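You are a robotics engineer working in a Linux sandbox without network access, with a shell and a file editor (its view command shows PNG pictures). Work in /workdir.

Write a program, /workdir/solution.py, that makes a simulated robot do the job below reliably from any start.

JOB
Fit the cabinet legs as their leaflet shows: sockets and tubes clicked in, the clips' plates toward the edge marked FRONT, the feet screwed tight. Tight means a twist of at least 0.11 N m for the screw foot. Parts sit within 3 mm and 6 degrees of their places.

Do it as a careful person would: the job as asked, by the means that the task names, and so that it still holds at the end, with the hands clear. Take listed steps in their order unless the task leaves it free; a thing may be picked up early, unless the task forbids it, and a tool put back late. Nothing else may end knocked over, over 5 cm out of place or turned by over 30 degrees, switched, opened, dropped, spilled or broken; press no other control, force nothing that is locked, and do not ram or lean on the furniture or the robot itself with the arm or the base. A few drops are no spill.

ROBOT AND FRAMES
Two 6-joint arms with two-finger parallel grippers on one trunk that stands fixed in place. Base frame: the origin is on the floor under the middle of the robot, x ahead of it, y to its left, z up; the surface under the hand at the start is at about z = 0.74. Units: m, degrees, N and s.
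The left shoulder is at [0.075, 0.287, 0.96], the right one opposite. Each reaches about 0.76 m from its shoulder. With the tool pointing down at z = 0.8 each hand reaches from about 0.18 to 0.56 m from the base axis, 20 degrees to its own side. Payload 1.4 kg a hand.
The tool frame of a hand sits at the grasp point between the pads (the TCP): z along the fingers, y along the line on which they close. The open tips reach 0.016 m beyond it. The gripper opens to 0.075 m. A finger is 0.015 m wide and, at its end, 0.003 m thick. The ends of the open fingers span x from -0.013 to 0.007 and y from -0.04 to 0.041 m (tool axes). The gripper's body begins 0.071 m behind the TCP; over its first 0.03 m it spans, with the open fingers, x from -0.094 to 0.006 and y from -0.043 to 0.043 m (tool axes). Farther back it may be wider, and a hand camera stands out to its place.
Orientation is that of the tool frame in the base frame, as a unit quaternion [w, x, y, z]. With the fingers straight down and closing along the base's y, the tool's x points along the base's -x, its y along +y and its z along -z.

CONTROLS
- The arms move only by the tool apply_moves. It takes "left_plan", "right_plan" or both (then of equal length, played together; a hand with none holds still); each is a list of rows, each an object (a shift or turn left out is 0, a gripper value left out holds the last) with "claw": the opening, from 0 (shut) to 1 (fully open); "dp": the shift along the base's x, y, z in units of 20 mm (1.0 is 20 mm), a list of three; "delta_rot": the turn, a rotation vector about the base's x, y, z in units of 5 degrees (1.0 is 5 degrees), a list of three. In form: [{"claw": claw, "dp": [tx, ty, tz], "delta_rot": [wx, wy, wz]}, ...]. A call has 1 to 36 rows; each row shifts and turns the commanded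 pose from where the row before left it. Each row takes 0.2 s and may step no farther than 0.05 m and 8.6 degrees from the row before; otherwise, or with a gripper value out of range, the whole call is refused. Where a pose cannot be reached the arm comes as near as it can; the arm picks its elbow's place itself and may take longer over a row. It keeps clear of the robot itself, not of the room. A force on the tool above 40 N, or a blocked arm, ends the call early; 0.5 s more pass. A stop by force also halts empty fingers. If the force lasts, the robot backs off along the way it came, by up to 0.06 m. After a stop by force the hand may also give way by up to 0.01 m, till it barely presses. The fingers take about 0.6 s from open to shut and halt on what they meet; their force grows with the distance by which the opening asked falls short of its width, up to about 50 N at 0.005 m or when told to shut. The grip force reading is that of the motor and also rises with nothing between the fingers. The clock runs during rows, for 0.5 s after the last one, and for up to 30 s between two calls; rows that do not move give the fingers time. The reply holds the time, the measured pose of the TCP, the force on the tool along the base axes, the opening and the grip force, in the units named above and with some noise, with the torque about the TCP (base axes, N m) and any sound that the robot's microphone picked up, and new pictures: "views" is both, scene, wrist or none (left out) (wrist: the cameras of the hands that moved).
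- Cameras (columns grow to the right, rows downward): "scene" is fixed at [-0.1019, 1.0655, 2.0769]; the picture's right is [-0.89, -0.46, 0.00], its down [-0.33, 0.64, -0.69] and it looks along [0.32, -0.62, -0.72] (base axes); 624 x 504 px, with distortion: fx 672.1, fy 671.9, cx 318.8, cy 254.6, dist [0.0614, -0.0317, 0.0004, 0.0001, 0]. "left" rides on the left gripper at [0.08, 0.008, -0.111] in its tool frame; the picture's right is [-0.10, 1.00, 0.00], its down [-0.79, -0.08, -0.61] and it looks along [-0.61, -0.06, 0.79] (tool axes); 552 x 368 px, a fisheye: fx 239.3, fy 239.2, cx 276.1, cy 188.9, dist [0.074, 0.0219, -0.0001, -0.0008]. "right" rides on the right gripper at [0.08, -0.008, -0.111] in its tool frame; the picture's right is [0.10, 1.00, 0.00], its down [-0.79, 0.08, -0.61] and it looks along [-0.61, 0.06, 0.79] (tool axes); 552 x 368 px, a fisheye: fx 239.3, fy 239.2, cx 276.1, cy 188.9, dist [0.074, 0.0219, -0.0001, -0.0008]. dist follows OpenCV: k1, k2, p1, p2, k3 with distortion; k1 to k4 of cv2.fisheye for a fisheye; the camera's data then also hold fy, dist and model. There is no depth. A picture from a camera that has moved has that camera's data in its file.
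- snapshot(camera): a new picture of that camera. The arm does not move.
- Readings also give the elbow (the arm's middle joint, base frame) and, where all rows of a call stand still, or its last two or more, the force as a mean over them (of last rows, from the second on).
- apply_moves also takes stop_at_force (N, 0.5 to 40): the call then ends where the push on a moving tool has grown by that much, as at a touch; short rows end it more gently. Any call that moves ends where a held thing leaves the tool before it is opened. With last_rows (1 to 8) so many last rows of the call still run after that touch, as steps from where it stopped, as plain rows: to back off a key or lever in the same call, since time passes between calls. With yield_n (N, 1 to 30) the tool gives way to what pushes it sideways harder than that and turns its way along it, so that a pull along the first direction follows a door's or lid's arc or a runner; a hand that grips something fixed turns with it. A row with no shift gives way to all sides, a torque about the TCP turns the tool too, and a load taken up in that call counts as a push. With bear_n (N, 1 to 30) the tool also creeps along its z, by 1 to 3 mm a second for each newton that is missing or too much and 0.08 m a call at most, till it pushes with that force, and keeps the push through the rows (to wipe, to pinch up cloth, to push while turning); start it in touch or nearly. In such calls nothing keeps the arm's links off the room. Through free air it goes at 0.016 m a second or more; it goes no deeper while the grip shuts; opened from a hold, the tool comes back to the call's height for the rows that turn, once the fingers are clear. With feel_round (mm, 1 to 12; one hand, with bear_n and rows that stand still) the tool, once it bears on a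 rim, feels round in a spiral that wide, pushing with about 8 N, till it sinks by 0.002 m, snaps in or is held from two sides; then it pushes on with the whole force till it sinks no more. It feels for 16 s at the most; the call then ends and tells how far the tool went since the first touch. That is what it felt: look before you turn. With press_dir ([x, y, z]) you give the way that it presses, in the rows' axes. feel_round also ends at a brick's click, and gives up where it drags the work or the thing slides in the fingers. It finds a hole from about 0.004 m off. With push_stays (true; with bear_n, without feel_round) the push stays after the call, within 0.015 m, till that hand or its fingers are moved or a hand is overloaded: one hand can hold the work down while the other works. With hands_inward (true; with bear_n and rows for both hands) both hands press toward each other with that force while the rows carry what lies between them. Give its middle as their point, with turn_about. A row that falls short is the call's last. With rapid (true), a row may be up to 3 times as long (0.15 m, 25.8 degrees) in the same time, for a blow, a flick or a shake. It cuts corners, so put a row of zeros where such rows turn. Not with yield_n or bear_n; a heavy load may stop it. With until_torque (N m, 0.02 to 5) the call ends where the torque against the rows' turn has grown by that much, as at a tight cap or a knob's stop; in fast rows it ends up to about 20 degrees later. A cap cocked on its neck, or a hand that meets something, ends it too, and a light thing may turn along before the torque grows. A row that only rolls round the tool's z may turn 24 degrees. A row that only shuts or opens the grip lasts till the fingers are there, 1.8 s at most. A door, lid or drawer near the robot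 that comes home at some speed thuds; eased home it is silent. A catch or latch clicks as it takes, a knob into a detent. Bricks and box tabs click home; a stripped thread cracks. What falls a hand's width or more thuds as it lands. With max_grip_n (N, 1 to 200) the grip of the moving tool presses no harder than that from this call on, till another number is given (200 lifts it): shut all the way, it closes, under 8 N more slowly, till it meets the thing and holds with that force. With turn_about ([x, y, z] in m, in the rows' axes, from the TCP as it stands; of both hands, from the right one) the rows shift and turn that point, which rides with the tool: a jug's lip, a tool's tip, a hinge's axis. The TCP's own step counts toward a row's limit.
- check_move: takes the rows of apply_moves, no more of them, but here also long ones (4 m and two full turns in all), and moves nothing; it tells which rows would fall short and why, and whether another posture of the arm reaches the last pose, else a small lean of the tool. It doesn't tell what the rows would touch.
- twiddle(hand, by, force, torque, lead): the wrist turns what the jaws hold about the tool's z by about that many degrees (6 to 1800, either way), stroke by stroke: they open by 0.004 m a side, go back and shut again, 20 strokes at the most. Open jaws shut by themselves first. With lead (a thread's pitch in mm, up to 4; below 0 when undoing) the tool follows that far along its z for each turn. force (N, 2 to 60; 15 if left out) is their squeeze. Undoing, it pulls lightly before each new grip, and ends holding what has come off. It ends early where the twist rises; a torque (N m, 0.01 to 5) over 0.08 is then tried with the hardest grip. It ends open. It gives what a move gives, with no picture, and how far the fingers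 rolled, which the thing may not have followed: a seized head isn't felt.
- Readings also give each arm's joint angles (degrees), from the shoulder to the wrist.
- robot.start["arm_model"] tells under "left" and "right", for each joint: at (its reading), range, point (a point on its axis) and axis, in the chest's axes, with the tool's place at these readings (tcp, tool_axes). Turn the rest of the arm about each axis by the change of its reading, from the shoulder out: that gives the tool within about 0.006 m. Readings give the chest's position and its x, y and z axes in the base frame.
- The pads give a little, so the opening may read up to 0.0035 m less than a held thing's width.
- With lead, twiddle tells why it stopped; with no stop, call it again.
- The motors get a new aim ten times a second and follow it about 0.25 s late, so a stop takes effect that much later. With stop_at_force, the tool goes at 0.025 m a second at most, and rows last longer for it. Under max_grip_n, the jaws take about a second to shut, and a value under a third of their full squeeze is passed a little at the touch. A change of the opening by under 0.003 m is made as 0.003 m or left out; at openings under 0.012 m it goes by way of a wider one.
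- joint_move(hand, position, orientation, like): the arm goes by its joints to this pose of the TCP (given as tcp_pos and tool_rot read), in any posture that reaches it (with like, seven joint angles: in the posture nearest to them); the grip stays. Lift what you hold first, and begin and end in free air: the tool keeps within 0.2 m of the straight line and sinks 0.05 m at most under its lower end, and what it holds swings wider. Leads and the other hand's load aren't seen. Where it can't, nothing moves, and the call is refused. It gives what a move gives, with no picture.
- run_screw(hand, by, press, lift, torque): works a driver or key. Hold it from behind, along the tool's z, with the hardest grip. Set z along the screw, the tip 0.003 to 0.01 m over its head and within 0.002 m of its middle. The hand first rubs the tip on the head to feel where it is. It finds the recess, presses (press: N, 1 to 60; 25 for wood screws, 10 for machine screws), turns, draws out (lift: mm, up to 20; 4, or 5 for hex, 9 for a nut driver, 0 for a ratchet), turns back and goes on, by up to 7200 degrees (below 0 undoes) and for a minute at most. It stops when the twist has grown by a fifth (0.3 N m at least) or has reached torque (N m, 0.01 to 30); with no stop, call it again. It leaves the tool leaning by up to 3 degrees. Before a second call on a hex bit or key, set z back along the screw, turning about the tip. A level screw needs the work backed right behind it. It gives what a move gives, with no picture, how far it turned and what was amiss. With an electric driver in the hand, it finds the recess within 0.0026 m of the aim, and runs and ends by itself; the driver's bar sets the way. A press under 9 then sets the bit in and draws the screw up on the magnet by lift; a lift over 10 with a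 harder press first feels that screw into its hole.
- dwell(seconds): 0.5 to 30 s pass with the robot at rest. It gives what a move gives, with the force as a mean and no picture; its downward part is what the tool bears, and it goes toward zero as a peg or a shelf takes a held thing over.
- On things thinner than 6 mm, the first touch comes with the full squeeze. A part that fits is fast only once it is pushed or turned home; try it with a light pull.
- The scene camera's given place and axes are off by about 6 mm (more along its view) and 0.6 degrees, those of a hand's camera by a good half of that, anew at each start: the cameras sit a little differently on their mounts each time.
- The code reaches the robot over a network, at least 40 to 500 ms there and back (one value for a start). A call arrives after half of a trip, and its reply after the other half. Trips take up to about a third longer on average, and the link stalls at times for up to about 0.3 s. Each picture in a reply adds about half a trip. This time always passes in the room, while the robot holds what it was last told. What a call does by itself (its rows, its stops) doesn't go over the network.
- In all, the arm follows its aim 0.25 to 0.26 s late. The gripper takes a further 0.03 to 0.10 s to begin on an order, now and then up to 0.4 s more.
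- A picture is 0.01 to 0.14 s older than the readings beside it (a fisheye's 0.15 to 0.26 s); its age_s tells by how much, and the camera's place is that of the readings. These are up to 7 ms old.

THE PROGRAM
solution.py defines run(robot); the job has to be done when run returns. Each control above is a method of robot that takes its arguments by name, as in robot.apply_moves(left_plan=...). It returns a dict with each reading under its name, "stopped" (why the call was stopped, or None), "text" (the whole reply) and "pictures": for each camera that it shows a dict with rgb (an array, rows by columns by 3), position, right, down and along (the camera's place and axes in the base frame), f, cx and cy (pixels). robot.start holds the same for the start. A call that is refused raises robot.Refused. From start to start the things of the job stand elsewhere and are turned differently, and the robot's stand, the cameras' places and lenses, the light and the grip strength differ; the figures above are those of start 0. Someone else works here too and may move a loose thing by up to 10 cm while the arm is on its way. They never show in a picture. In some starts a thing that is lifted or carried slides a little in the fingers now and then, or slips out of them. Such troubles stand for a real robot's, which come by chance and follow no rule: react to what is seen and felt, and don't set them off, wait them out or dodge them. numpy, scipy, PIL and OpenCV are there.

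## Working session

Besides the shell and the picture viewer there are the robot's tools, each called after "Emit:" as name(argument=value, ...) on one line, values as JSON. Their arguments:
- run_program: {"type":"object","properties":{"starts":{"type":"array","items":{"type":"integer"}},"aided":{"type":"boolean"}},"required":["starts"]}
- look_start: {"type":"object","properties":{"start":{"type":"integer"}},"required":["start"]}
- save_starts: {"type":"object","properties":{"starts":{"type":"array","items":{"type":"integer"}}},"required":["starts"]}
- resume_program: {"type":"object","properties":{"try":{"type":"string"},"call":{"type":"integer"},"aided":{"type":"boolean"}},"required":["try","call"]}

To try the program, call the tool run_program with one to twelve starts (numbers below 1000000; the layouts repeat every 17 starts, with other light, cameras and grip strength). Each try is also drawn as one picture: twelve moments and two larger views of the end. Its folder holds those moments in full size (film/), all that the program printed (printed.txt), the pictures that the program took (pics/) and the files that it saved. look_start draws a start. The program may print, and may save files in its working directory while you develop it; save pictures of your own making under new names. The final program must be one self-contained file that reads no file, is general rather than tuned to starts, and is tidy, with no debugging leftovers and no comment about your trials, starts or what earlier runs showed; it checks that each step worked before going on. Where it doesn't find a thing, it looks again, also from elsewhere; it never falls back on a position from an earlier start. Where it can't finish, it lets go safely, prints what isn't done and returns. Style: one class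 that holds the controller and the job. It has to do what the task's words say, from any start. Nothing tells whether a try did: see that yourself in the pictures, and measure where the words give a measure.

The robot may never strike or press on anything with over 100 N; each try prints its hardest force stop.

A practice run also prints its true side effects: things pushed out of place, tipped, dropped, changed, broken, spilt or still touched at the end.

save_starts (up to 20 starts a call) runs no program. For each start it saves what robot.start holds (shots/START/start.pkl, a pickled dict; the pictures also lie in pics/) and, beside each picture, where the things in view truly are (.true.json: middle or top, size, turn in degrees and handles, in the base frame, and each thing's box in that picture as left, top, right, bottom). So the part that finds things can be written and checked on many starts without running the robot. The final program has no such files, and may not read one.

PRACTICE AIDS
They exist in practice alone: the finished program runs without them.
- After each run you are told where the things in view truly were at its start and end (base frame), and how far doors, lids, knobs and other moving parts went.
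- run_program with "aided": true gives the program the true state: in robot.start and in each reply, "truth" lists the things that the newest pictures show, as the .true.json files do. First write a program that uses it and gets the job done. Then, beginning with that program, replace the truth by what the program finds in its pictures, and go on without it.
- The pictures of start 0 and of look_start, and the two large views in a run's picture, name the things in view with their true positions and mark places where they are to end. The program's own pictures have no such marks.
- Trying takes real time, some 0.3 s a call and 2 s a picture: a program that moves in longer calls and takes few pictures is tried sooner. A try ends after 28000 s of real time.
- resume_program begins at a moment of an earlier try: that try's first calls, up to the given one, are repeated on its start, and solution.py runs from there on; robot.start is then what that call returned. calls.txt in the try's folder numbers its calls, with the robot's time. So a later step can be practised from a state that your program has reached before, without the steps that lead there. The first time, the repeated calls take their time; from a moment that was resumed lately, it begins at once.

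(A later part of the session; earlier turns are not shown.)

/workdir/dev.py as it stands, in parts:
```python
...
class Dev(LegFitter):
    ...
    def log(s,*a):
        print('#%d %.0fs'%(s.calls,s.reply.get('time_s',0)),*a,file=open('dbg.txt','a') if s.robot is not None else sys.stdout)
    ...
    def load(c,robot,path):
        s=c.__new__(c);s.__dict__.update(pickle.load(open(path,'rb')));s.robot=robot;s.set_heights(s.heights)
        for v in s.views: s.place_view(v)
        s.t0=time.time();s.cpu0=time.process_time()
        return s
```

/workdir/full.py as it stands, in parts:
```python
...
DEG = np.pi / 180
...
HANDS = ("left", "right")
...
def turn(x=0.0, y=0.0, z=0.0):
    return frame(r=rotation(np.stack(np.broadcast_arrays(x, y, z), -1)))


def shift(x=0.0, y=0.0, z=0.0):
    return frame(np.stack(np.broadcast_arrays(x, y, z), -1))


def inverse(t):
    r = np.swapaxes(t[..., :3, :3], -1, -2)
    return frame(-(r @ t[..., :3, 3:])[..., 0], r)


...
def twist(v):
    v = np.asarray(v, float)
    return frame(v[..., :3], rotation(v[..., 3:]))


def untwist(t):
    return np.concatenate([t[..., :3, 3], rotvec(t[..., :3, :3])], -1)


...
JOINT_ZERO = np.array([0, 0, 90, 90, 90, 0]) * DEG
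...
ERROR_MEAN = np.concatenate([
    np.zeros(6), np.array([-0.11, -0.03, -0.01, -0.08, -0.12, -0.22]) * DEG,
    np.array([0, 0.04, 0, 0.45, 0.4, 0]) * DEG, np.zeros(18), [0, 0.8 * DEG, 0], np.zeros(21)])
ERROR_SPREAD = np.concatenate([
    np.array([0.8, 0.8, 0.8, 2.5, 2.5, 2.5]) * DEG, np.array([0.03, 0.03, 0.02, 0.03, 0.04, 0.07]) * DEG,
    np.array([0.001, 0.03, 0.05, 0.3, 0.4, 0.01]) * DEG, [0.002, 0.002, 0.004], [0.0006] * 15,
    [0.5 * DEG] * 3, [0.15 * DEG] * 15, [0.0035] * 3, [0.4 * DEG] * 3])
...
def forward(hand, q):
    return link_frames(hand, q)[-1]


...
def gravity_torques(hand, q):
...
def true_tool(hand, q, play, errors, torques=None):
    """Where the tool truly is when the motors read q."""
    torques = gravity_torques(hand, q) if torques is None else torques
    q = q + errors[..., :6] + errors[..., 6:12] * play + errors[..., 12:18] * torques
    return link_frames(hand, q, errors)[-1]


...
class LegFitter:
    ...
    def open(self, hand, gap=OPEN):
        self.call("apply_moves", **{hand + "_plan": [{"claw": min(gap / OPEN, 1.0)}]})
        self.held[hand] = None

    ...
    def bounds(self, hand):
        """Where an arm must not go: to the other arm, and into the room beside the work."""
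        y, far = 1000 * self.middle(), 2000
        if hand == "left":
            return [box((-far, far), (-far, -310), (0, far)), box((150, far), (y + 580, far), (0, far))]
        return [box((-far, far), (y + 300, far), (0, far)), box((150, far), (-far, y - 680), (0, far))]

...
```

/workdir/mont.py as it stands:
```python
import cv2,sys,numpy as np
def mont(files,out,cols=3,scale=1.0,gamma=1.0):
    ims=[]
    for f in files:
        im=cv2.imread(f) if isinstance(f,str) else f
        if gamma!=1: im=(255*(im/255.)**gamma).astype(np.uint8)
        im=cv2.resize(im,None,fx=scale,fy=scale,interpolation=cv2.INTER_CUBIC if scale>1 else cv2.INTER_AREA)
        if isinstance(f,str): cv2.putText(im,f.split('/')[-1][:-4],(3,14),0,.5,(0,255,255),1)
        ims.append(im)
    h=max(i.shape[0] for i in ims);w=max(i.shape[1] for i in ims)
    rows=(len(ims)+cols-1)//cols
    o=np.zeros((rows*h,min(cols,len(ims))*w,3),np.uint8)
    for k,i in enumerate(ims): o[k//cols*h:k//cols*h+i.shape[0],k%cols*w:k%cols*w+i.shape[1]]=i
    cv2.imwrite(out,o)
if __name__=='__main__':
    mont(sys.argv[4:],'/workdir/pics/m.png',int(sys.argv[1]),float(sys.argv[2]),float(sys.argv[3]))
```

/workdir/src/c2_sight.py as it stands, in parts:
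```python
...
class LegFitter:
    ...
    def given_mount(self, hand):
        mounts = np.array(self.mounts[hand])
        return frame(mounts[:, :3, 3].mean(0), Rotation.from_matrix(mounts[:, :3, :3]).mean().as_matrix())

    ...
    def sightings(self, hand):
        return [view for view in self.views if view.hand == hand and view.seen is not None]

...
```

Emit:
run_program(starts=[34,35,36,37,38,39,40,41,43,44,45,49], aided=true)

```text
start 34: the program ran to its end; ended at 224 s after 86 calls; force stops 0; side effects: none; picture: runs/020_start34/film.png
truly, at the start (base frame, m): cabinet floor panel middle [0.422, -0.001, 0.749], turned -101.0 degrees; plinth clip middle [0.289, 0.318, 0.751], turned 157.0 degrees; plinth clip middle [0.277, 0.241, 0.751], turned -96.0 degrees; leg socket middle [0.58, 0.339, 0.759], turned -115.0 degrees; leg tube middle [0.445, 0.237, 0.782], turned -73.0 degrees; screw foot middle [0.278, -0.299, 0.759], turned -65.0 degrees; leg socket middle [0.634, -0.274, 0.759], turned -96.0 degrees; leg tube middle [0.454, 0.308, 0.782], turned -85.0 degrees; screw foot middle [0.537, -0.353, 0.759], turned 65.0 degrees; leg socket middle [0.568, 0.247, 0.759], turned -81.0 degrees; leg tube middle [0.373, 0.271, 0.782], turned -88.0 degrees; screw foot middle [0.549, -0.438, 0.759], turned -87.0 degrees; leg socket middle [0.521, -0.259, 0.759], turned 128.0 degrees; leg tube middle [0.368, 0.341, 0.782], turned -71.0 degrees; screw foot middle [0.418, -0.415, 0.759], turned 55.0 degrees; green lever breaker middle [0.375, -0.49, 0.778], turned -93.0 degrees
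truly, at the end (base frame, m): cabinet floor panel middle [0.422, -0.001, 0.749], turned -101.0 degrees; plinth clip middle [0.289, 0.318, 0.751], turned 157.0 degrees; plinth clip middle [0.277, 0.241, 0.751], turned -96.0 degrees; leg socket middle [0.58, 0.339, 0.759], turned -115.0 degrees; leg tube middle [0.445, 0.237, 0.782], turned -73.0 degrees; screw foot middle [0.278, -0.299, 0.759], turned -65.0 degrees; leg socket middle [0.634, -0.274, 0.759], turned -96.0 degrees; leg tube middle [0.454, 0.308, 0.782], turned -85.0 degrees; screw foot middle [0.537, -0.353, 0.759], turned 65.0 degrees; leg socket middle [0.568, 0.247, 0.759], turned -81.0 degrees; leg tube middle [0.373, 0.271, 0.782], turned -88.0 degrees; screw foot middle [0.549, -0.438, 0.759], turned -87.0 degrees; leg socket middle [0.521, -0.259, 0.759], turned 128.0 degrees; leg tube middle [0.368, 0.341, 0.782], turned -71.0 degrees; screw foot middle [0.418, -0.415, 0.759], turned 55.0 degrees; green lever breaker middle [0.375, -0.49, 0.778], turned -93.0 degrees

start 35: the program ran to its end; ended at 236 s after 84 calls; force stops 0; side effects: none; picture: runs/020_start35/film.png
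truly, at the start (base frame, m): cabinet floor panel middle [0.417, -0.089, 0.749], turned -87.0 degrees; plinth clip middle [0.295, 0.212, 0.751], turned -85.0 degrees; plinth clip middle [0.274, 0.149, 0.751], turned -97.0 degrees; leg socket middle [0.544, 0.226, 0.759], turned -81.0 degrees; leg tube middle [0.458, 0.151, 0.756], turned 69.0 degrees; screw foot middle [0.639, -0.388, 0.759], turned -161.0 degrees; leg socket middle [0.53, -0.432, 0.759], turned -87.0 degrees; leg tube middle [0.458, 0.224, 0.782], turned -116.0 degrees; screw foot middle [0.514, -0.521, 0.759], turned -59.0 degrees; leg socket middle [0.548, 0.137, 0.759], turned -78.0 degrees; leg tube middle [0.378, 0.139, 0.782], turned -76.0 degrees; screw foot middle [0.287, -0.324, 0.759], turned 110.0 degrees; leg socket middle [0.527, -0.341, 0.759], turned -64.0 degrees; leg tube middle [0.361, 0.21, 0.756], turned -124.0 degrees; screw foot middle [0.277, -0.442, 0.759], turned -87.0 degrees; thick pine block middle [0.395, -0.38, 0.753], turned -90.0 degrees
truly, at the end (base frame, m): cabinet floor panel middle [0.417, -0.089, 0.749], turned -87.0 degrees; plinth clip middle [0.295, 0.212, 0.751], turned -85.0 degrees; plinth clip middle [0.274, 0.149, 0.751], turned -97.0 degrees; leg socket middle [0.544, 0.226, 0.759], turned -81.0 degrees; leg tube middle [0.458, 0.151, 0.756], turned 69.0 degrees; screw foot middle [0.639, -0.388, 0.759], turned -161.0 degrees; leg socket middle [0.53, -0.432, 0.759], turned -87.0 degrees; leg tube middle [0.458, 0.224, 0.782], turned -116.0 degrees; screw foot middle [0.514, -0.521, 0.759], turned -59.0 degrees; leg socket middle [0.548, 0.137, 0.759], turned -78.0 degrees; leg tube middle [0.378, 0.139, 0.782], turned -76.0 degrees; screw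 foot middle [0.287, -0.324, 0.759], turned 110.0 degrees; leg socket middle [0.527, -0.341, 0.759], turned -64.0 degrees; leg tube middle [0.361, 0.21, 0.756], turned -124.0 degrees; screw foot middle [0.277, -0.442, 0.759], turned -87.0 degrees; thick pine block middle [0.395, -0.38, 0.753], turned -90.0 degrees

start 36: the program ran to its end; ended at 203 s after 84 calls; force stops 0; side effects: none; picture: runs/020_start36/film.png
truly, at the start (base frame, m): cabinet floor panel middle [0.329, -0.097, 0.749], turned -97.0 degrees; plinth clip middle [0.24, 0.226, 0.751], turned 179.0 degrees; plinth clip middle [0.224, 0.127, 0.751], turned -93.0 degrees; leg socket middle [0.483, 0.23, 0.759], turned -112.0 degrees; leg tube middle [0.388, 0.132, 0.782], turned -72.0 degrees; screw foot middle [0.203, -0.44, 0.759], turned -152.0 degrees; leg socket middle [0.526, -0.509, 0.759], turned 123.0 degrees; leg tube middle [0.4, 0.235, 0.756], turned 159.0 degrees; screw foot middle [0.371, -0.528, 0.759], turned 133.0 degrees; leg socket middle [0.515, 0.068, 0.759], turned -87.0 degrees; leg tube middle [0.313, 0.133, 0.782], turned -85.0 degrees; screw foot middle [0.262, -0.4, 0.757], turned 17.0 degrees; leg socket middle [0.48, -0.345, 0.759], turned -74.0 degrees; leg tube middle [0.325, 0.225, 0.782], turned -90.0 degrees; screw foot middle [0.524, -0.25, 0.759], turned -79.0 degrees; thick pine block middle [0.345, -0.38, 0.753], turned -90.0 degrees
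truly, at the end (base frame, m): cabinet floor panel middle [0.329, -0.097, 0.749], turned -97.0 degrees; plinth clip middle [0.24, 0.226, 0.751], turned 179.0 degrees; plinth clip middle [0.224, 0.127, 0.751], turned -93.0 degrees; leg socket middle [0.483, 0.23, 0.759], turned -112.0 degrees; leg tube middle [0.388, 0.132, 0.782], turned -72.0 degrees; screw foot middle [0.203, -0.44, 0.759], turned -152.0 degrees; leg socket middle [0.526, -0.509, 0.759], turned 123.0 degrees; leg tube middle [0.4, 0.235, 0.756], turned 159.0 degrees; screw foot middle [0.371, -0.528, 0.759], turned 133.0 degrees; leg socket middle [0.515, 0.068, 0.759], turned -87.0 degrees; leg tube middle [0.313, 0.133, 0.782], turned -85.0 degrees; screw foot middle [0.262, -0.4, 0.757], turned 17.0 degrees; leg socket middle [0.48, -0.345, 0.759], turned -74.0 degrees; leg tube middle [0.325, 0.225, 0.782], turned -90.0 degrees; screw foot middle [0.524, -0.25, 0.759], turned -79.0 degrees; thick pine block middle [0.345, -0.38, 0.753], turned -90.0 degrees

start 37: the program ran to its end; ended at 214 s after 85 calls; force stops 0; side effects: none; picture: runs/020_start37/film.png
truly, at the start (base frame, m): cabinet floor panel middle [0.439, -0.005, 0.749], turned 96.0 degrees; plinth clip middle [0.26, 0.343, 0.751], turned -76.0 degrees; plinth clip middle [0.273, 0.259, 0.751], turned -118.0 degrees; leg socket middle [0.545, 0.33, 0.759], turned -48.0 degrees; leg tube middle [0.447, 0.234, 0.756], turned 138.0 degrees; screw foot middle [0.392, -0.42, 0.759], turned 3.0 degrees; leg socket middle [0.528, -0.339, 0.759], turned -80.0 degrees; leg tube middle [0.432, 0.327, 0.782], turned -75.0 degrees; screw foot middle [0.642, -0.386, 0.759], turned 179.0 degrees; leg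 socket middle [0.585, 0.233, 0.759], turned -91.0 degrees; leg tube middle [0.376, 0.233, 0.782], turned -73.0 degrees; screw foot middle [0.329, -0.343, 0.76], turned 49.0 degrees; leg socket middle [0.578, -0.254, 0.759], turned -75.0 degrees; leg tube middle [0.369, 0.34, 0.782], turned -87.0 degrees; screw foot middle [0.42, -0.231, 0.766], turned -77.0 degrees; thick pine block middle [0.39, -0.279, 0.753], turned -77.0 degrees
truly, at the end (base frame, m): cabinet floor panel middle [0.439, -0.005, 0.749], turned 96.0 degrees; plinth clip middle [0.26, 0.343, 0.751], turned -76.0 degrees; plinth clip middle [0.273, 0.259, 0.751], turned -118.0 degrees; leg socket middle [0.545, 0.33, 0.759], turned -48.0 degrees; leg tube middle [0.447, 0.234, 0.756], turned 138.0 degrees; screw foot middle [0.392, -0.42, 0.759], turned 3.0 degrees; leg socket middle [0.528, -0.339, 0.759], turned -80.0 degrees; leg tube middle [0.432, 0.327, 0.782], turned -75.0 degrees; screw foot middle [0.642, -0.386, 0.759], turned 179.0 degrees; leg socket middle [0.585, 0.233, 0.759], turned -91.0 degrees; leg tube middle [0.376, 0.233, 0.782], turned -73.0 degrees; screw foot middle [0.329, -0.343, 0.76], turned 49.0 degrees; leg socket middle [0.578, -0.254, 0.759], turned -75.0 degrees; leg tube middle [0.369, 0.34, 0.782], turned -87.0 degrees; screw foot middle [0.42, -0.231, 0.766], turned -77.0 degrees; thick pine block middle [0.39, -0.279, 0.753], turned -77.0 degrees

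start 38: the program ran to its end; ended at 209 s after 87 calls; force stops 0; side effects: none; picture: runs/020_start38/film.png
truly, at the start (base frame, m): cabinet floor panel middle [0.423, -0.157, 0.749], turned 90.0 degrees; plinth clip middle [0.247, 0.178, 0.751], turned -69.0 degrees; plinth clip middle [0.22, 0.031, 0.751], turned -91.0 degrees; leg socket middle [0.502, 0.191, 0.759], turned -58.0 degrees; leg tube middle [0.393, 0.104, 0.756], turned 151.0 degrees; screw foot middle [0.234, -0.4, 0.759], turned -167.0 degrees; leg socket middle [0.517, -0.491, 0.759], turned -70.0 degrees; leg tube middle [0.389, 0.181, 0.782], turned -96.0 degrees; screw foot middle [0.388, -0.496, 0.757], turned 173.0 degrees; leg socket middle [0.516, 0.079, 0.759], turned 157.0 degrees; leg tube middle [0.325, 0.058, 0.782], turned -106.0 degrees; screw foot middle [0.228, -0.517, 0.759], turned -95.0 degrees; leg socket middle [0.476, -0.388, 0.759], turned -82.0 degrees; leg tube middle [0.316, 0.198, 0.782], turned -98.0 degrees; screw foot middle [0.223, -0.31, 0.759], turned 146.0 degrees; thick pine block middle [0.35, -0.415, 0.753], turned -87.0 degrees
truly, at the end (base frame, m): cabinet floor panel middle [0.423, -0.157, 0.749], turned 90.0 degrees; plinth clip middle [0.247, 0.178, 0.751], turned -69.0 degrees; plinth clip middle [0.22, 0.031, 0.751], turned -91.0 degrees; leg socket middle [0.502, 0.191, 0.759], turned -58.0 degrees; leg tube middle [0.393, 0.104, 0.756], turned 151.0 degrees; screw foot middle [0.234, -0.4, 0.759], turned -167.0 degrees; leg socket middle [0.517, -0.491, 0.759], turned -70.0 degrees; leg tube middle [0.389, 0.181, 0.782], turned -96.0 degrees; screw foot middle [0.388, -0.496, 0.757], turned 173.0 degrees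; leg socket middle [0.516, 0.079, 0.759], turned 157.0 degrees; leg tube middle [0.325, 0.058, 0.782], turned -106.0 degrees; screw foot middle [0.228, -0.517, 0.759], turned -95.0 degrees; leg socket middle [0.476, -0.388, 0.759], turned -82.0 degrees; leg tube middle [0.316, 0.198, 0.782], turned -98.0 degrees; screw foot middle [0.223, -0.31, 0.759], turned 146.0 degrees; thick pine block middle [0.35, -0.415, 0.753], turned -87.0 degrees

start 39: the program ran to its end; ended at 241 s after 86 calls; force stops 0; side effects: none; picture: runs/020_start39/film.png
truly, at the start (base frame, m): cabinet floor panel middle [0.364, -0.15, 0.749], turned -90.0 degrees; plinth clip middle [0.213, 0.158, 0.751], turned -88.0 degrees; plinth clip middle [0.221, 0.079, 0.751], turned -73.0 degrees; leg socket middle [0.585, 0.153, 0.759], turned -133.0 degrees; leg tube middle [0.412, 0.074, 0.756], turned 53.0 degrees; screw foot middle [0.305, -0.55, 0.759], turned -92.0 degrees; leg socket middle [0.507, -0.532, 0.759], turned -51.0 degrees; leg tube middle [0.399, 0.183, 0.756], turned -113.0 degrees; screw foot middle [0.234, -0.477, 0.759], turned 97.0 degrees; leg socket middle [0.488, 0.067, 0.759], turned -87.0 degrees; leg tube middle [0.321, 0.096, 0.756], turned -131.0 degrees; screw foot middle [0.243, -0.362, 0.759], turned -5.0 degrees; leg socket middle [0.563, -0.437, 0.759], turned 89.0 degrees; leg tube middle [0.328, 0.17, 0.782], turned -91.0 degrees; screw foot middle [0.399, -0.567, 0.759], turned -38.0 degrees; thick pine block middle [0.345, -0.43, 0.753], turned -90.0 degrees
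truly, at the end (base frame, m): cabinet floor panel middle [0.364, -0.15, 0.749], turned -90.0 degrees; plinth clip middle [0.213, 0.158, 0.751], turned -88.0 degrees; plinth clip middle [0.221, 0.079, 0.751], turned -73.0 degrees; leg socket middle [0.585, 0.153, 0.759], turned -133.0 degrees; leg tube middle [0.412, 0.074, 0.756], turned 53.0 degrees; screw foot middle [0.305, -0.55, 0.759], turned -92.0 degrees; leg socket middle [0.507, -0.532, 0.759], turned -51.0 degrees; leg tube middle [0.399, 0.183, 0.756], turned -113.0 degrees; screw foot middle [0.234, -0.477, 0.759], turned 97.0 degrees; leg socket middle [0.488, 0.067, 0.759], turned -87.0 degrees; leg tube middle [0.321, 0.096, 0.756], turned -131.0 degrees; screw foot middle [0.243, -0.362, 0.759], turned -5.0 degrees; leg socket middle [0.563, -0.437, 0.759], turned 89.0 degrees; leg tube middle [0.328, 0.17, 0.782], turned -91.0 degrees; screw foot middle [0.399, -0.567, 0.759], turned -38.0 degrees; green lever breaker middle [0.325, -0.64, 0.778], turned -93.0 degrees

start 40: the program ran to its end; ended at 204 s after 80 calls; force stops 0; side effects: none; picture: runs/020_start40/film.png
truly, at the start (base frame, m): cabinet floor panel middle [0.394, -0.055, 0.749], turned -82.0 degrees; plinth clip middle [0.22, 0.289, 0.751], turned -25.0 degrees; plinth clip middle [0.254, 0.189, 0.751], turned -100.0 degrees; leg socket middle [0.597, 0.26, 0.759], turned -98.0 degrees; leg tube middle [0.399, 0.163, 0.782], turned -88.0 degrees; screw foot middle [0.209, -0.43, 0.759], turned -47.0 degrees; leg socket middle [0.577, -0.428, 0.759], turned 143.0 degrees; leg tube middle [0.411, 0.31, 0.782], turned -78.0 degrees; screw foot middle [0.355, -0.441, 0.757], turned -82.0 degrees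; leg socket middle [0.502, 0.202, 0.759], turned -89.0 degrees; leg tube middle [0.396, 0.23, 0.782], turned -104.0 degrees; screw foot middle [0.228, -0.328, 0.759], turned -123.0 degrees; leg socket middle [0.456, -0.285, 0.759], turned 90.0 degrees; leg tube middle [0.307, 0.255, 0.756], turned 168.0 degrees; screw foot middle [0.378, -0.317, 0.766], turned -83.0 degrees; thick pine block middle [0.343, -0.362, 0.753], turned -83.0 degrees
truly, at the end (base frame, m): cabinet floor panel middle [0.394, -0.055, 0.749], turned -82.0 degrees; plinth clip middle [0.22, 0.289, 0.751], turned -25.0 degrees; plinth clip middle [0.254, 0.189, 0.751], turned -100.0 degrees; leg socket middle [0.597, 0.26, 0.759], turned -98.0 degrees; leg tube middle [0.399, 0.163, 0.782], turned -88.0 degrees; screw foot middle [0.209, -0.43, 0.759], turned -47.0 degrees; leg socket middle [0.577, -0.428, 0.759], turned 143.0 degrees; leg tube middle [0.411, 0.31, 0.782], turned -78.0 degrees; screw foot middle [0.355, -0.441, 0.757], turned -82.0 degrees; leg socket middle [0.502, 0.202, 0.759], turned -89.0 degrees; leg tube middle [0.396, 0.23, 0.782], turned -104.0 degrees; screw foot middle [0.228, -0.328, 0.759], turned -123.0 degrees; leg socket middle [0.456, -0.285, 0.759], turned 90.0 degrees; leg tube middle [0.307, 0.255, 0.756], turned 168.0 degrees; screw foot middle [0.378, -0.317, 0.766], turned -83.0 degrees; green lever breaker middle [0.49, -0.54, 0.778], turned -89.0 degrees

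start 41: the program ran to its end; ended at 220 s after 85 calls; force stops 0; side effects: none; picture: runs/020_start41/film.png
truly, at the start (base frame, m): cabinet floor panel middle [0.445, -0.097, 0.749], turned -90.0 degrees; plinth clip middle [0.282, 0.23, 0.751], turned -65.0 degrees; plinth clip middle [0.322, 0.114, 0.751], turned -88.0 degrees; leg socket middle [0.637, 0.222, 0.759], turned -115.0 degrees; leg tube middle [0.467, 0.113, 0.782], turned -72.0 degrees; screw foot middle [0.452, -0.51, 0.759], turned -117.0 degrees; leg socket middle [0.538, -0.445, 0.759], turned -154.0 degrees; leg tube middle [0.432, 0.241, 0.756], turned 32.0 degrees; screw foot middle [0.433, -0.429, 0.757], turned 169.0 degrees; leg socket middle [0.537, 0.137, 0.759], turned -93.0 degrees; leg tube middle [0.413, 0.142, 0.782], turned -84.0 degrees; screw foot middle [0.292, -0.487, 0.759], turned -34.0 degrees; leg socket middle [0.543, -0.324, 0.759], turned -77.0 degrees; leg tube middle [0.372, 0.223, 0.782], turned -95.0 degrees; screw foot middle [0.281, -0.319, 0.759], turned 97.0 degrees; thick pine block middle [0.39, -0.354, 0.753], turned -82.0 degrees
truly, at the end (base frame, m): cabinet floor panel middle [0.445, -0.097, 0.749], turned -90.0 degrees; plinth clip middle [0.282, 0.23, 0.751], turned -65.0 degrees; plinth clip middle [0.322, 0.114, 0.751], turned -88.0 degrees; leg socket middle [0.637, 0.222, 0.759], turned -115.0 degrees; leg tube middle [0.467, 0.113, 0.782], turned -72.0 degrees; screw foot middle [0.452, -0.51, 0.759], turned -117.0 degrees; leg socket middle [0.538, -0.445, 0.759], turned -154.0 degrees; leg tube middle [0.432, 0.241, 0.756], turned 32.0 degrees; screw foot middle [0.433, -0.429, 0.757], turned 169.0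 degrees; leg socket middle [0.537, 0.137, 0.759], turned -93.0 degrees; leg tube middle [0.413, 0.142, 0.782], turned -84.0 degrees; screw foot middle [0.292, -0.487, 0.759], turned -34.0 degrees; leg socket middle [0.543, -0.324, 0.759], turned -77.0 degrees; leg tube middle [0.372, 0.223, 0.782], turned -95.0 degrees; screw foot middle [0.281, -0.319, 0.759], turned 97.0 degrees; thick pine block middle [0.39, -0.354, 0.753], turned -82.0 degrees

start 43: the program ran to its end; ended at 214 s after 84 calls; force stops 0; side effects: none; picture: runs/020_start43/film.png
truly, at the start (base frame, m): cabinet floor panel middle [0.473, -0.165, 0.749], turned -94.0 degrees; plinth clip middle [0.336, 0.201, 0.751], turned -78.0 degrees; plinth clip middle [0.322, 0.075, 0.751], turned -144.0 degrees; leg socket middle [0.625, 0.167, 0.759], turned 164.0 degrees; leg tube middle [0.526, 0.089, 0.782], turned -83.0 degrees; screw foot middle [0.429, -0.559, 0.759], turned -146.0 degrees; leg socket middle [0.668, -0.471, 0.759], turned -167.0 degrees; leg tube middle [0.502, 0.19, 0.782], turned -120.0 degrees; screw foot middle [0.338, -0.539, 0.759], turned 95.0 degrees; leg socket middle [0.637, 0.08, 0.759], turned -168.0 degrees; leg tube middle [0.426, 0.078, 0.782], turned -93.0 degrees; screw foot middle [0.292, -0.311, 0.759], turned 42.0 degrees; leg socket middle [0.57, -0.486, 0.759], turned 110.0 degrees; leg tube middle [0.44, 0.18, 0.782], turned -104.0 degrees; screw foot middle [0.311, -0.4, 0.759], turned 28.0 degrees; thick pine block middle [0.445, -0.43, 0.753], turned -90.0 degrees
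truly, at the end (base frame, m): cabinet floor panel middle [0.473, -0.165, 0.749], turned -94.0 degrees; plinth clip middle [0.336, 0.201, 0.751], turned -78.0 degrees; plinth clip middle [0.322, 0.075, 0.751], turned -144.0 degrees; leg socket middle [0.625, 0.167, 0.759], turned 164.0 degrees; leg tube middle [0.526, 0.089, 0.782], turned -83.0 degrees; screw foot middle [0.429, -0.559, 0.759], turned -146.0 degrees; leg socket middle [0.668, -0.471, 0.759], turned -167.0 degrees; leg tube middle [0.502, 0.19, 0.782], turned -120.0 degrees; screw foot middle [0.338, -0.539, 0.759], turned 95.0 degrees; leg socket middle [0.637, 0.08, 0.759], turned -168.0 degrees; leg tube middle [0.426, 0.078, 0.782], turned -93.0 degrees; screw foot middle [0.292, -0.311, 0.759], turned 42.0 degrees; leg socket middle [0.57, -0.486, 0.759], turned 110.0 degrees; leg tube middle [0.44, 0.18, 0.782], turned -104.0 degrees; screw foot middle [0.311, -0.4, 0.759], turned 28.0 degrees; green lever breaker middle [0.425, -0.64, 0.778], turned -93.0 degrees

start 44: the program ran to its end; ended at 225 s after 84 calls; force stops 0; side effects: none; picture: runs/020_start44/film.png
truly, at the start (base frame, m): cabinet floor panel middle [0.414, -0.2, 0.749], turned -90.0 degrees; plinth clip middle [0.278, 0.147, 0.751], turned -68.0 degrees; plinth clip middle [0.29, 0.017, 0.751], turned -81.0 degrees; leg socket middle [0.54, 0.121, 0.759], turned -76.0 degrees; leg tube middle [0.456, 0.012, 0.782], turned -60.0 degrees; screw foot middle [0.616, -0.476, 0.759], turned 6.0 degrees; leg socket middle [0.532, -0.585, 0.759], turned -74.0 degrees; leg tube middle [0.437, 0.108, 0.782], turned -122.0 degrees; screw foot middle [0.441, -0.62, 0.759], turned -89.0 degrees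; leg socket middle [0.556, 0.025, 0.759], turned -16.0 degrees; leg tube middle [0.362, 0.019, 0.782], turned -92.0 degrees; screw foot middle [0.279, -0.492, 0.759], turned 66.0 degrees; leg socket middle [0.516, -0.464, 0.759], turned -161.0 degrees; leg tube middle [0.375, 0.107, 0.782], turned -96.0 degrees; screw foot middle [0.247, -0.312, 0.759], turned -96.0 degrees; thick pine block middle [0.395, -0.48, 0.753], turned -90.0 degrees
truly, at the end (base frame, m): cabinet floor panel middle [0.414, -0.2, 0.749], turned -90.0 degrees; plinth clip middle [0.278, 0.147, 0.751], turned -68.0 degrees; plinth clip middle [0.29, 0.017, 0.751], turned -81.0 degrees; leg socket middle [0.54, 0.121, 0.759], turned -76.0 degrees; leg tube middle [0.456, 0.012, 0.782], turned -60.0 degrees; screw foot middle [0.616, -0.476, 0.759], turned 6.0 degrees; leg socket middle [0.532, -0.585, 0.759], turned -74.0 degrees; leg tube middle [0.437, 0.108, 0.782], turned -122.0 degrees; screw foot middle [0.441, -0.62, 0.759], turned -89.0 degrees; leg socket middle [0.556, 0.025, 0.759], turned -16.0 degrees; leg tube middle [0.362, 0.019, 0.782], turned -92.0 degrees; screw foot middle [0.279, -0.492, 0.759], turned 66.0 degrees; leg socket middle [0.516, -0.464, 0.759], turned -161.0 degrees; leg tube middle [0.375, 0.107, 0.782], turned -96.0 degrees; screw foot middle [0.247, -0.312, 0.759], turned -96.0 degrees; thick pine block middle [0.395, -0.48, 0.753], turned -90.0 degrees

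start 45: the program ran to its end; ended at 219 s after 82 calls; force stops 0; side effects: none; picture: runs/020_start45/film.png
truly, at the start (base frame, m): cabinet floor panel middle [0.425, -0.06, 0.749], turned 90.0 degrees; plinth clip middle [0.339, 0.258, 0.751], turned -74.0 degrees; plinth clip middle [0.317, 0.19, 0.751], turned -96.0 degrees; leg socket middle [0.693, 0.268, 0.759], turned -139.0 degrees; leg tube middle [0.52, 0.144, 0.782], turned -95.0 degrees; screw foot middle [0.397, -0.362, 0.766], turned -97.0 degrees; leg socket middle [0.612, -0.403, 0.759], turned -25.0 degrees; leg tube middle [0.495, 0.278, 0.756], turned 103.0 degrees; screw foot middle [0.342, -0.468, 0.759], turned -96.0 degrees; leg socket middle [0.57, 0.231, 0.759], turned -77.0 degrees; leg tube middle [0.42, 0.203, 0.756], turned -122.0 degrees; screw foot middle [0.467, -0.481, 0.759], turned -85.0 degrees; leg socket middle [0.57, -0.311, 0.759], turned -87.0 degrees; leg tube middle [0.431, 0.314, 0.782], turned -100.0 degrees; screw foot middle [0.321, -0.32, 0.759], turned 133.0 degrees; green lever breaker middle [0.425, -0.54, 0.778], turned -93.0 degrees
truly, at the end (base frame, m): cabinet floor panel middle [0.425, -0.06, 0.749], turned 90.0 degrees; plinth clip middle [0.339, 0.258, 0.751], turned -74.0 degrees; plinth clip middle [0.317, 0.19, 0.751], turned -96.0 degrees; leg socket middle [0.693, 0.268, 0.759], turned -139.0 degrees; leg tube middle [0.52, 0.144, 0.782], turned -95.0 degrees; screw foot middle [0.397, -0.362, 0.766], turned -97.0 degrees; leg socket middle [0.612, -0.403, 0.759], turned -25.0 degrees; leg tube middle [0.495, 0.278, 0.756], turned 103.0 degrees; screw foot middle [0.342, -0.468, 0.759], turned -96.0 degrees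; leg socket middle [0.57, 0.231, 0.759], turned -77.0 degrees; leg tube middle [0.42, 0.203, 0.756], turned -122.0 degrees; screw foot middle [0.467, -0.481, 0.759], turned -85.0 degrees; leg socket middle [0.57, -0.311, 0.759], turned -87.0 degrees; leg tube middle [0.431, 0.314, 0.782], turned -100.0 degrees; screw foot middle [0.321, -0.32, 0.759], turned 133.0 degrees; thick pine block middle [0.442, -0.328, 0.753], turned -97.0 degrees

start 49: the program ran to its end; ended at 198 s after 80 calls; force stops 0; side effects: none; picture: runs/020_start49/film.png
truly, at the start (base frame, m): cabinet floor panel middle [0.351, -0.059, 0.749], turned -87.0 degrees; plinth clip middle [0.243, 0.295, 0.751], turned 47.0 degrees; plinth clip middle [0.217, 0.197, 0.751], turned -94.0 degrees; leg socket middle [0.578, 0.278, 0.759], turned -96.0 degrees; leg tube middle [0.396, 0.172, 0.756], turned -35.0 degrees; screw foot middle [0.59, -0.317, 0.759], turned -96.0 degrees; leg socket middle [0.6, -0.447, 0.759], turned 108.0 degrees; leg tube middle [0.389, 0.3, 0.782], turned -93.0 degrees; screw foot middle [0.31, -0.461, 0.759], turned -171.0 degrees; leg socket middle [0.491, 0.186, 0.759], turned -94.0 degrees; leg tube middle [0.388, 0.245, 0.782], turned -81.0 degrees; screw foot middle [0.219, -0.29, 0.759], turned 131.0 degrees; leg socket middle [0.483, -0.301, 0.759], turned -80.0 degrees; leg tube middle [0.317, 0.224, 0.756], turned 87.0 degrees; screw foot middle [0.495, -0.427, 0.759], turned 20.0 degrees; thick pine block middle [0.345, -0.33, 0.753], turned -90.0 degrees
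truly, at the end (base frame, m): cabinet floor panel middle [0.351, -0.059, 0.749], turned -87.0 degrees; plinth clip middle [0.243, 0.295, 0.751], turned 47.0 degrees; plinth clip middle [0.217, 0.197, 0.751], turned -94.0 degrees; leg socket middle [0.578, 0.278, 0.759], turned -96.0 degrees; leg tube middle [0.396, 0.172, 0.756], turned -35.0 degrees; screw foot middle [0.59, -0.317, 0.759], turned -96.0 degrees; leg socket middle [0.6, -0.447, 0.759], turned 108.0 degrees; leg tube middle [0.389, 0.3, 0.782], turned -93.0 degrees; screw foot middle [0.31, -0.461, 0.759], turned -171.0 degrees; leg socket middle [0.491, 0.186, 0.759], turned -94.0 degrees; leg tube middle [0.388, 0.245, 0.782], turned -81.0 degrees; screw foot middle [0.219, -0.29, 0.759], turned 131.0 degrees; leg socket middle [0.483, -0.301, 0.759], turned -80.0 degrees; leg tube middle [0.317, 0.224, 0.756], turned 87.0 degrees; screw foot middle [0.495, -0.427, 0.759], turned 20.0 degrees; green lever breaker middle [0.49, -0.54, 0.778], turned -89.0 degrees
```

```bash
cd /workdir; for d in runs/020_*; do echo $d; cut -c1-170 $d/dbg.txt | sed 's/np.float64//g' | grep -v blue; done
```

```text
runs/020_start34
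#0 0s panel True 2 (array([0.4358, 0.0018, 0.758 ]), (-98.66637761707219))
#23 66s cal left True 13 ((0.9104977550561479), (4.929433493916082))
#68 178s cal right True 35 ((0.9692360980798567), (7.099704172790397))
#86 224s True [0.4266 0.0023 0.758 ] -100.69080859020191
#86 224s saved state cpu 7 real 159
runs/020_start35
#0 0s panel True 2 (array([ 0.4151, -0.0891,  0.758 ]), (-87.61136568851705))
#23 65s cal left True 13 ((0.5637772954119731), (4.196286976062993))
#66 186s cal right True 34 ((0.7438580165015676), (6.31097007363315))
#84 235s True [ 0.4205 -0.0846  0.758 ] -85.97196952329158
#84 235s saved state cpu 7 real 166
runs/020_start36
#0 0s panel True 2 (array([ 0.3312, -0.1   ,  0.758 ]), (-98.50512829729777))
#25 54s cal left True 14 ((0.8906078964452232), (4.135710867572901))
#66 158s cal right True 34 ((0.9550510520113158), (7.1402985293986685))
#84 203s True [ 0.3316 -0.1005  0.758 ] -96.87041438113029
#84 203s saved state cpu 7 real 152
runs/020_start37
#0 0s panel True 2 (array([ 0.4297, -0.0022,  0.758 ]), (-85.47690147796992))
#21 54s cal left True 12 ((0.9527882572249745), (4.7164892415126864))
#66 168s cal right True 34 ((0.9299168323366375), (6.688637130864427))
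#85 214s True [0.4361 0.0004 0.758 ] 96.95429380682963
#85 214s saved state cpu 7 real 156
runs/020_start38
#0 0s panel True 2 (array([ 0.4184, -0.165 ,  0.758 ]), (-91.51854064965049))
#25 59s cal left True 14 ((0.9036876663970652), (5.153420450545057))
#69 174s cal right True 35 ((1.1455395964371797), (8.107882842390659))
#87 209s True [ 0.416  -0.1637  0.758 ] 89.05528335667842
#87 209s saved state cpu 7 real 155
runs/020_start39
#0 0s panel True 2 (array([ 0.3599, -0.1481,  0.758 ]), (89.85873805333216))
#23 63s cal left True 13 ((0.8030514756900037), (4.837543909143503))
#68 191s cal right True 35 ((0.7913827069408106), (7.750690910161519))
#86 240s True [ 0.3752 -0.138   0.758 ] -87.37615291465056
#86 240s saved state cpu 8 real 172
runs/020_start40
#0 0s panel True 2 (array([ 0.3918, -0.0623,  0.758 ]), (-82.88052205623049))
#21 49s cal left True 12 ((1.2545522170281866), (5.989099499049401))
#62 157s cal right True 32 ((1.073467602199056), (8.380006720317583))
#80 204s True [ 0.391  -0.0533  0.758 ] -81.82627228026965
#80 204s saved state cpu 6 real 149
runs/020_start41
#0 0s panel True 2 (array([ 0.4526, -0.094 ,  0.758 ]), (89.17640167880651))
#25 66s cal left True 14 ((0.6086135832519828), (4.184013843011035))
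#67 173s cal right True 34 ((0.7266896142879914), (6.586035687989888))
#85 220s True [ 0.4465 -0.0996  0.758 ] -90.78854575505886
#85 220s saved state cpu 7 real 161
runs/020_start43
#0 0s panel True 2 (array([ 0.4953, -0.1599,  0.758 ]), (87.97009166990333))
#23 50s cal left True 13 ((0.8440526279224708), (7.0424399092030345))
#66 167s cal right True 34 ((0.7864876898599118), (8.150520266479985))
#84 214s True [ 0.4894 -0.1429  0.758 ] -92.08369683995
#84 214s saved state cpu 7 real 152
runs/020_start44
#0 0s panel True 2 (array([ 0.4109, -0.2077,  0.758 ]), (87.47349621947556))
#27 70s cal left True 15 ((0.658873865283491), (4.135777672275548))
#66 177s cal right True 34 ((0.7616498441097795), (7.485558333065652))
#84 225s True [ 0.4026 -0.2172  0.758 ] -92.70049506404754
#84 225s saved state cpu 7 real 155
runs/020_start45
#0 0s panel True 2 (array([ 0.4395, -0.0632,  0.758 ]), (88.79933787113644))
#23 55s cal left True 13 ((0.5117840680251323), (4.048654269852506))
#64 168s cal right True 33 ((0.6062539839350071), (7.035693344044782))
#82 219s True [ 0.4209 -0.0743  0.758 ] 88.04879220498692
#82 219s saved state cpu 7 real 158
runs/020_start49
#0 0s panel True 2 (array([ 0.3641, -0.0603,  0.758 ]), (96.01938803851881))
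#21 49s cal left True 12 ((0.9365966388717742), (5.617601285883522))
#62 156s cal right True 32 ((1.029518491017742), (9.612257473464085))
#80 198s True [ 0.3569 -0.0609  0.758 ] -87.93822585153345
#80 198s saved state cpu 6 real 142
```

```bash
cd /workdir
python3 - <<'E'
from dev import *
import glob
X=[]
for p in sorted(glob.glob('runs/020_*/state.pkl')):
    d=pickle.load(open(p,'rb'))
    for h in HANDS: X.append((d['errors'][h]-ERROR_MEAN)/ERROR_SPREAD)
X=np.array(X)
for a,b,n in((0,6,'zero'),(6,12,'play'),(12,18,'sag'),(18,36,'shift'),(36,54,'lean'),(54,60,'cam')):
    print(n,X[:,a:b].mean(0).round(1),'\n   sd',X[:,a:b].std(0).round(1))
from mont import *
s=Dev.load(None,'runs/020_start40/state.pkl')
mont([v.rgb[...,::-1] for v in s.views[12:21]+s.views[32:]],'pics/m.png',5,.6,0.8)
E
```

```text
zero [ 0.   0.  -0.1 -0.  -0.1 -0.3] 
   sd [1.3 0.4 0.3 0.9 0.6 0.9]
play [ 0.8 -0.6  0.3 -0.1 -0.2 -0.6] 
   sd [0.9 0.4 0.5 0.8 0.5 1.7]
sag [ 0.  -0.2 -0.  -0.3  0.3  0. ] 
   sd [0.  0.5 0.2 0.5 0.6 0. ]
shift [ 0.   0.  -0.4  0.   0.1 -0.1  0.   0.1 -0.2  0.   0.1  0.  -0.2  0.1 -0.2 -0.2  0.   0. ] 
   sd [0.6 0.7 0.6 0.3 0.2 0.1 0.1 0.2 0.6 0.5 0.2 0.1 0.4 0.2 0.3 0.4 0.4 0.2]
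lean [ 0.1 -2.6  0.  -0.2  0.   0.  -0.   0.  -0.1  0.2 -0.  -0.2  0.  -0.  -0.2  0.  -0.6  0. ] 
   sd [0.5 0.6 0.8 0.4 0.1 0.3 0.6 0.1 0.5 0.6 0.1 0.5 0.1 0.1 0.4 0.  0.8 0.1]
cam [ 0.1  0.1 -0.2  0.2 -0.  -0.1] 
   sd [0.6 0.5 1.2 0.5 0.4 0.3]
```

View /workdir/pics/m.png

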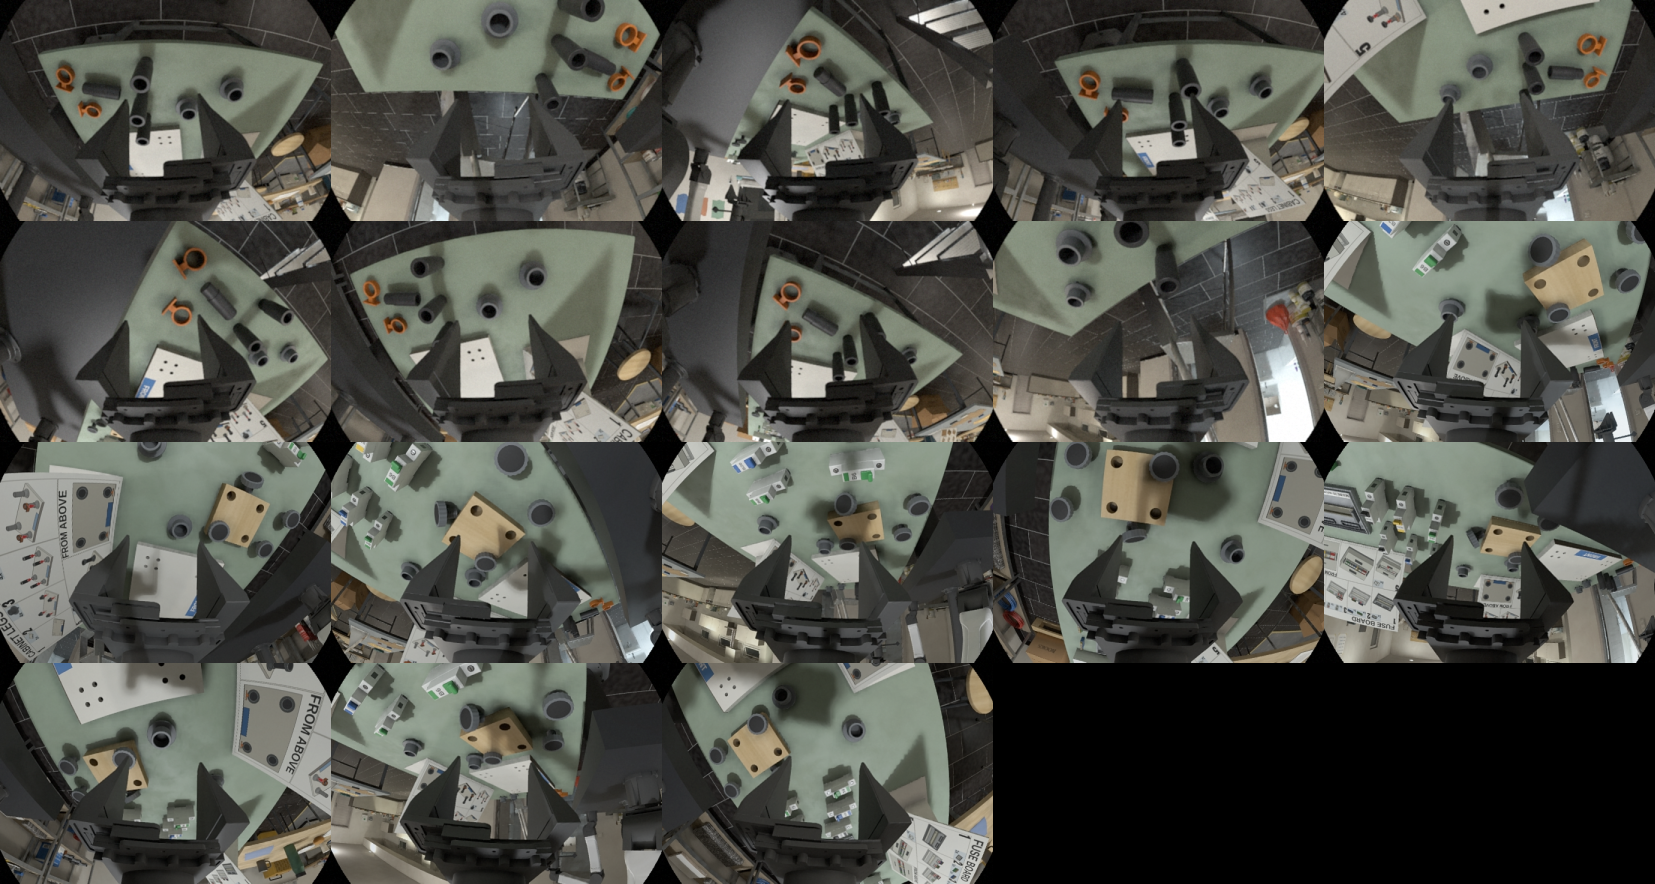

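```bash
cd /workdir && cat > cal6.py <<'E'
from dev import *
import glob,full
D=[]
for p in sorted(glob.glob('runs/020_*/state.pkl')):
    s=Dev.load(None,p);d={}
    for hand in HANDS:
        views=s.sightings(hand);q,mount=np.array([v.q for v in views]),s.given_mount(hand)
        shaken = forward(hand, q[:, None] + np.diag([0.05, 0.04, 0.04, 0.07, 0.08, 0.12]) * DEG)
        shake = untwist(inverse(forward(hand, q) @ mount)[:, None] @ shaken @ mount)
        doubt=np.array([v.doubt for v in views])+np.swapaxes(shake,1,2)@shake+np.diag([0.0002] * 3 + [0.03 * DEG] * 3) ** 2
        d[hand]=(q,np.array([v.play for v in views]),gravity_torques(hand,q),mount,np.array([v.seen for v in views]),np.linalg.inv(np.linalg.cholesky(doubt)),np.array([v.doubt for v in views]))
    D.append((d,s.panel,s.errors))
N=60+18
def lin(d,P,E):
    def res(x):
        T=[];M=[]
        for i,(hand,(q,play,tq,mount,seen,W,_)) in enumerate(d.items()):
            e=x[:,None,N*i:N*i+N]
            qq=q+e[...,60:66]*(q-JOINT_ZERO)+e[...,66:72]*np.sin(q-JOINT_ZERO)+e[...,72:78]*np.cos(q-JOINT_ZERO)
            cam=true_tool(hand,qq,play,e[...,:60],tq)@mount@twist(e[...,54:60])
            m=untwist(inverse(cam)@(P@shift(x[:,-3],x[:,-2])@turn(z=x[:,-1]))[:,None]@seen)
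            T.append((W@m[...,None]).reshape(len(x),-1))
        return np.hstack(T)
    x0=np.concatenate([np.r_[E[h],np.zeros(18)] for h in HANDS]+[np.zeros(3)])
    r=res(np.vstack([x0,x0+1e-6*np.eye(len(x0))]));J=(r[1:]-r[0]).T/1e-6
    return J,J@x0-r[0],np.concatenate([np.linalg.inv(d[h][5]) for h in HANDS])
L=[lin(*a) for a in D]
def em(mean,sd,its,fixed=()):
    sig=1
    for it in range(its+1):
        X=[];V=[];ev=0;loo=[];rs=[]
        for J,y,Wi in L:
            m=np.r_[mean,mean,0,0,0];S=np.r_[sd,sd,.1,.1,.1]
            A=J*S/sig;b=(y-J@m)/sig;C=np.linalg.inv(A.T@A+np.eye(len(S)));z=C@A.T@b;r=b-A@z
            ev+=-.5*(r@r+z@z)+.5*np.linalg.slogdet(C)[1]-len(b)*np.log(sig)
            X+=list((m+S*z)[:-3].reshape(2,N));V+=list((S**2*np.diag(C))[:-3].reshape(2,N));H=A@C@A.T
            rs.append((r@r+np.trace(H))/len(b)*sig**2)
            for k in range(len(Wi)):
                b6=slice(6*k,6*k+6);e=Wi[k]@np.linalg.solve(np.eye(6)-H[b6,b6],r[b6])*sig
                loo.append(np.r_[e[:3]+np.cross(e[3:],[0,0,.25]),e[3:]])
        X=np.array(X);V=np.array(V);loo=np.array(loo)
        if it in(0,its): print('ev %.1f sig %.2f'%(ev,sig),'loo',(np.sqrt((loo**2).mean(0))*[1e3,1e3,1e3,1/DEG,1/DEG,1/DEG]).round(2))
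        free=np.zeros(N,bool);free[6:18]=1;free[37]=1;free[20]=1;free[60:]=1
        mean=np.where(free,X.mean(0),mean);sd=np.sqrt(((X-mean)**2+V).mean(0));sig=np.sqrt(np.mean(rs))
    return mean,sd
def pr(m,s):
    for a,b,n,k in((0,6,'zero',1/DEG),(6,12,'play',1/DEG),(12,18,'sag',1/DEG),(18,36,'shift',1e3),(36,54,'lean',1/DEG),(54,57,'cam',1e3),(57,60,'camr',1/DEG),(60,78,'extra',1/DEG)): print(n,(m[a:b]*k).round(2) if m[a:b].any() else '','sd',(s[a:b]*k).round(2))
pr(*em(np.r_[ERROR_MEAN,np.zeros(18)],np.r_[ERROR_SPREAD,[1e-9]*18],60))
pr(*em(np.r_[ERROR_MEAN,np.zeros(18)],np.r_[ERROR_SPREAD,[.3*DEG]*18],60))
E
python3 cal6.py
```

```text
ev -2317.3 sig 1.00 loo [0.98 0.97 1.   0.25 0.25 0.2 ]
ev -1996.5 sig 1.11 loo [0.92 0.88 0.95 0.25 0.25 0.18]
zero  sd [0.32 0.09 0.13 2.33 1.44 2.26]
play [-0.06 -0.06  0.01 -0.09 -0.13 -0.27] sd [0.04 0.01 0.02 0.06 0.02 0.18]
sag [ 0.    0.05 -0.01  0.4   1.    0.  ] sd [0.   0.   0.02 0.14 0.45 0.01]
shift [ 0.    0.   -2.56  0.    0.    0.    0.    0.    0.    0.    0.    0.    0.    0.    0.    0.    0.    0.  ] sd [12.62  2.    2.22  0.27  0.19  0.59  0.22  0.19  0.54  0.31  0.19  0.26  0.3   0.19  0.4   0.3   0.19  0.59]
lean [ 0.   -0.76  0.    0.    0.    0.    0.    0.    0.    0.    0.    0.    0.    0.    0.    0.    0.    0.  ] sd [0.17 0.21 0.31 0.07 0.08 0.14 0.04 0.08 0.03 0.17 0.1  0.04 0.12 0.15 0.04 0.15 0.14 0.15]
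cam  sd [2.01 1.76 4.4 ]
camr  sd [0.21 0.2  0.21]
extra [ 0. -0.  0. -0. -0. -0.  0. -0.  0. -0. -0. -0. -0.  0.  0. -0.  0. -0.] sd [0. 0. 0. 0. 0. 0. 0. 0. 0. 0. 0. 0. 0. 0. 0. 0. 0. 0.]
ev -2327.7 sig 1.00 loo [1.03 0.98 1.01 0.26 0.25 0.21]
ev -1970.9 sig 1.07 loo [0.93 0.87 0.93 0.25 0.24 0.17]
zero  sd [0.35 0.08 0.17 2.29 1.39 2.26]
play [-0.07 -0.06  0.01 -0.08 -0.13 -0.24] sd [0.05 0.01 0.01 0.05 0.02 0.15]
sag [ 0.    0.05 -0.03  0.32  0.03  0.  ] sd [0.   0.   0.02 0.1  0.35 0.01]
shift [ 0.   0.  -2.9  0.   0.   0.   0.   0.   0.   0.   0.   0.   0.   0.   0.   0.   0.   0. ] sd [12.86  1.81  2.23  0.64  0.19  0.59  0.25  0.19  0.53  0.55  0.19  0.32  0.37  0.19  0.27  0.37  0.19  0.59]
lean [ 0.   -0.79  0.    0.    0.    0.    0.    0.    0.    0.    0.    0.    0.    0.    0.    0.    0.    0.  ] sd [0.17 0.22 0.33 0.05 0.07 0.14 0.04 0.07 0.03 0.18 0.12 0.04 0.13 0.15 0.04 0.15 0.06 0.15]
cam  sd [2.01 1.8  4.4 ]
camr  sd [0.19 0.2  0.21]
extra [ 0.14  0.   -0.02 -0.09 -0.2  -0.07 -0.03  0.02  0.02 -0.17 -0.3   0.07 -0.07 -0.    0.03  0.05 -0.02 -0.03] sd [0.05 0.03 0.03 0.09 0.08 0.05 0.17 0.03 0.03 0.15 0.09 0.03 0.13 0.06 0.07 0.09 0.36 0.03]
```

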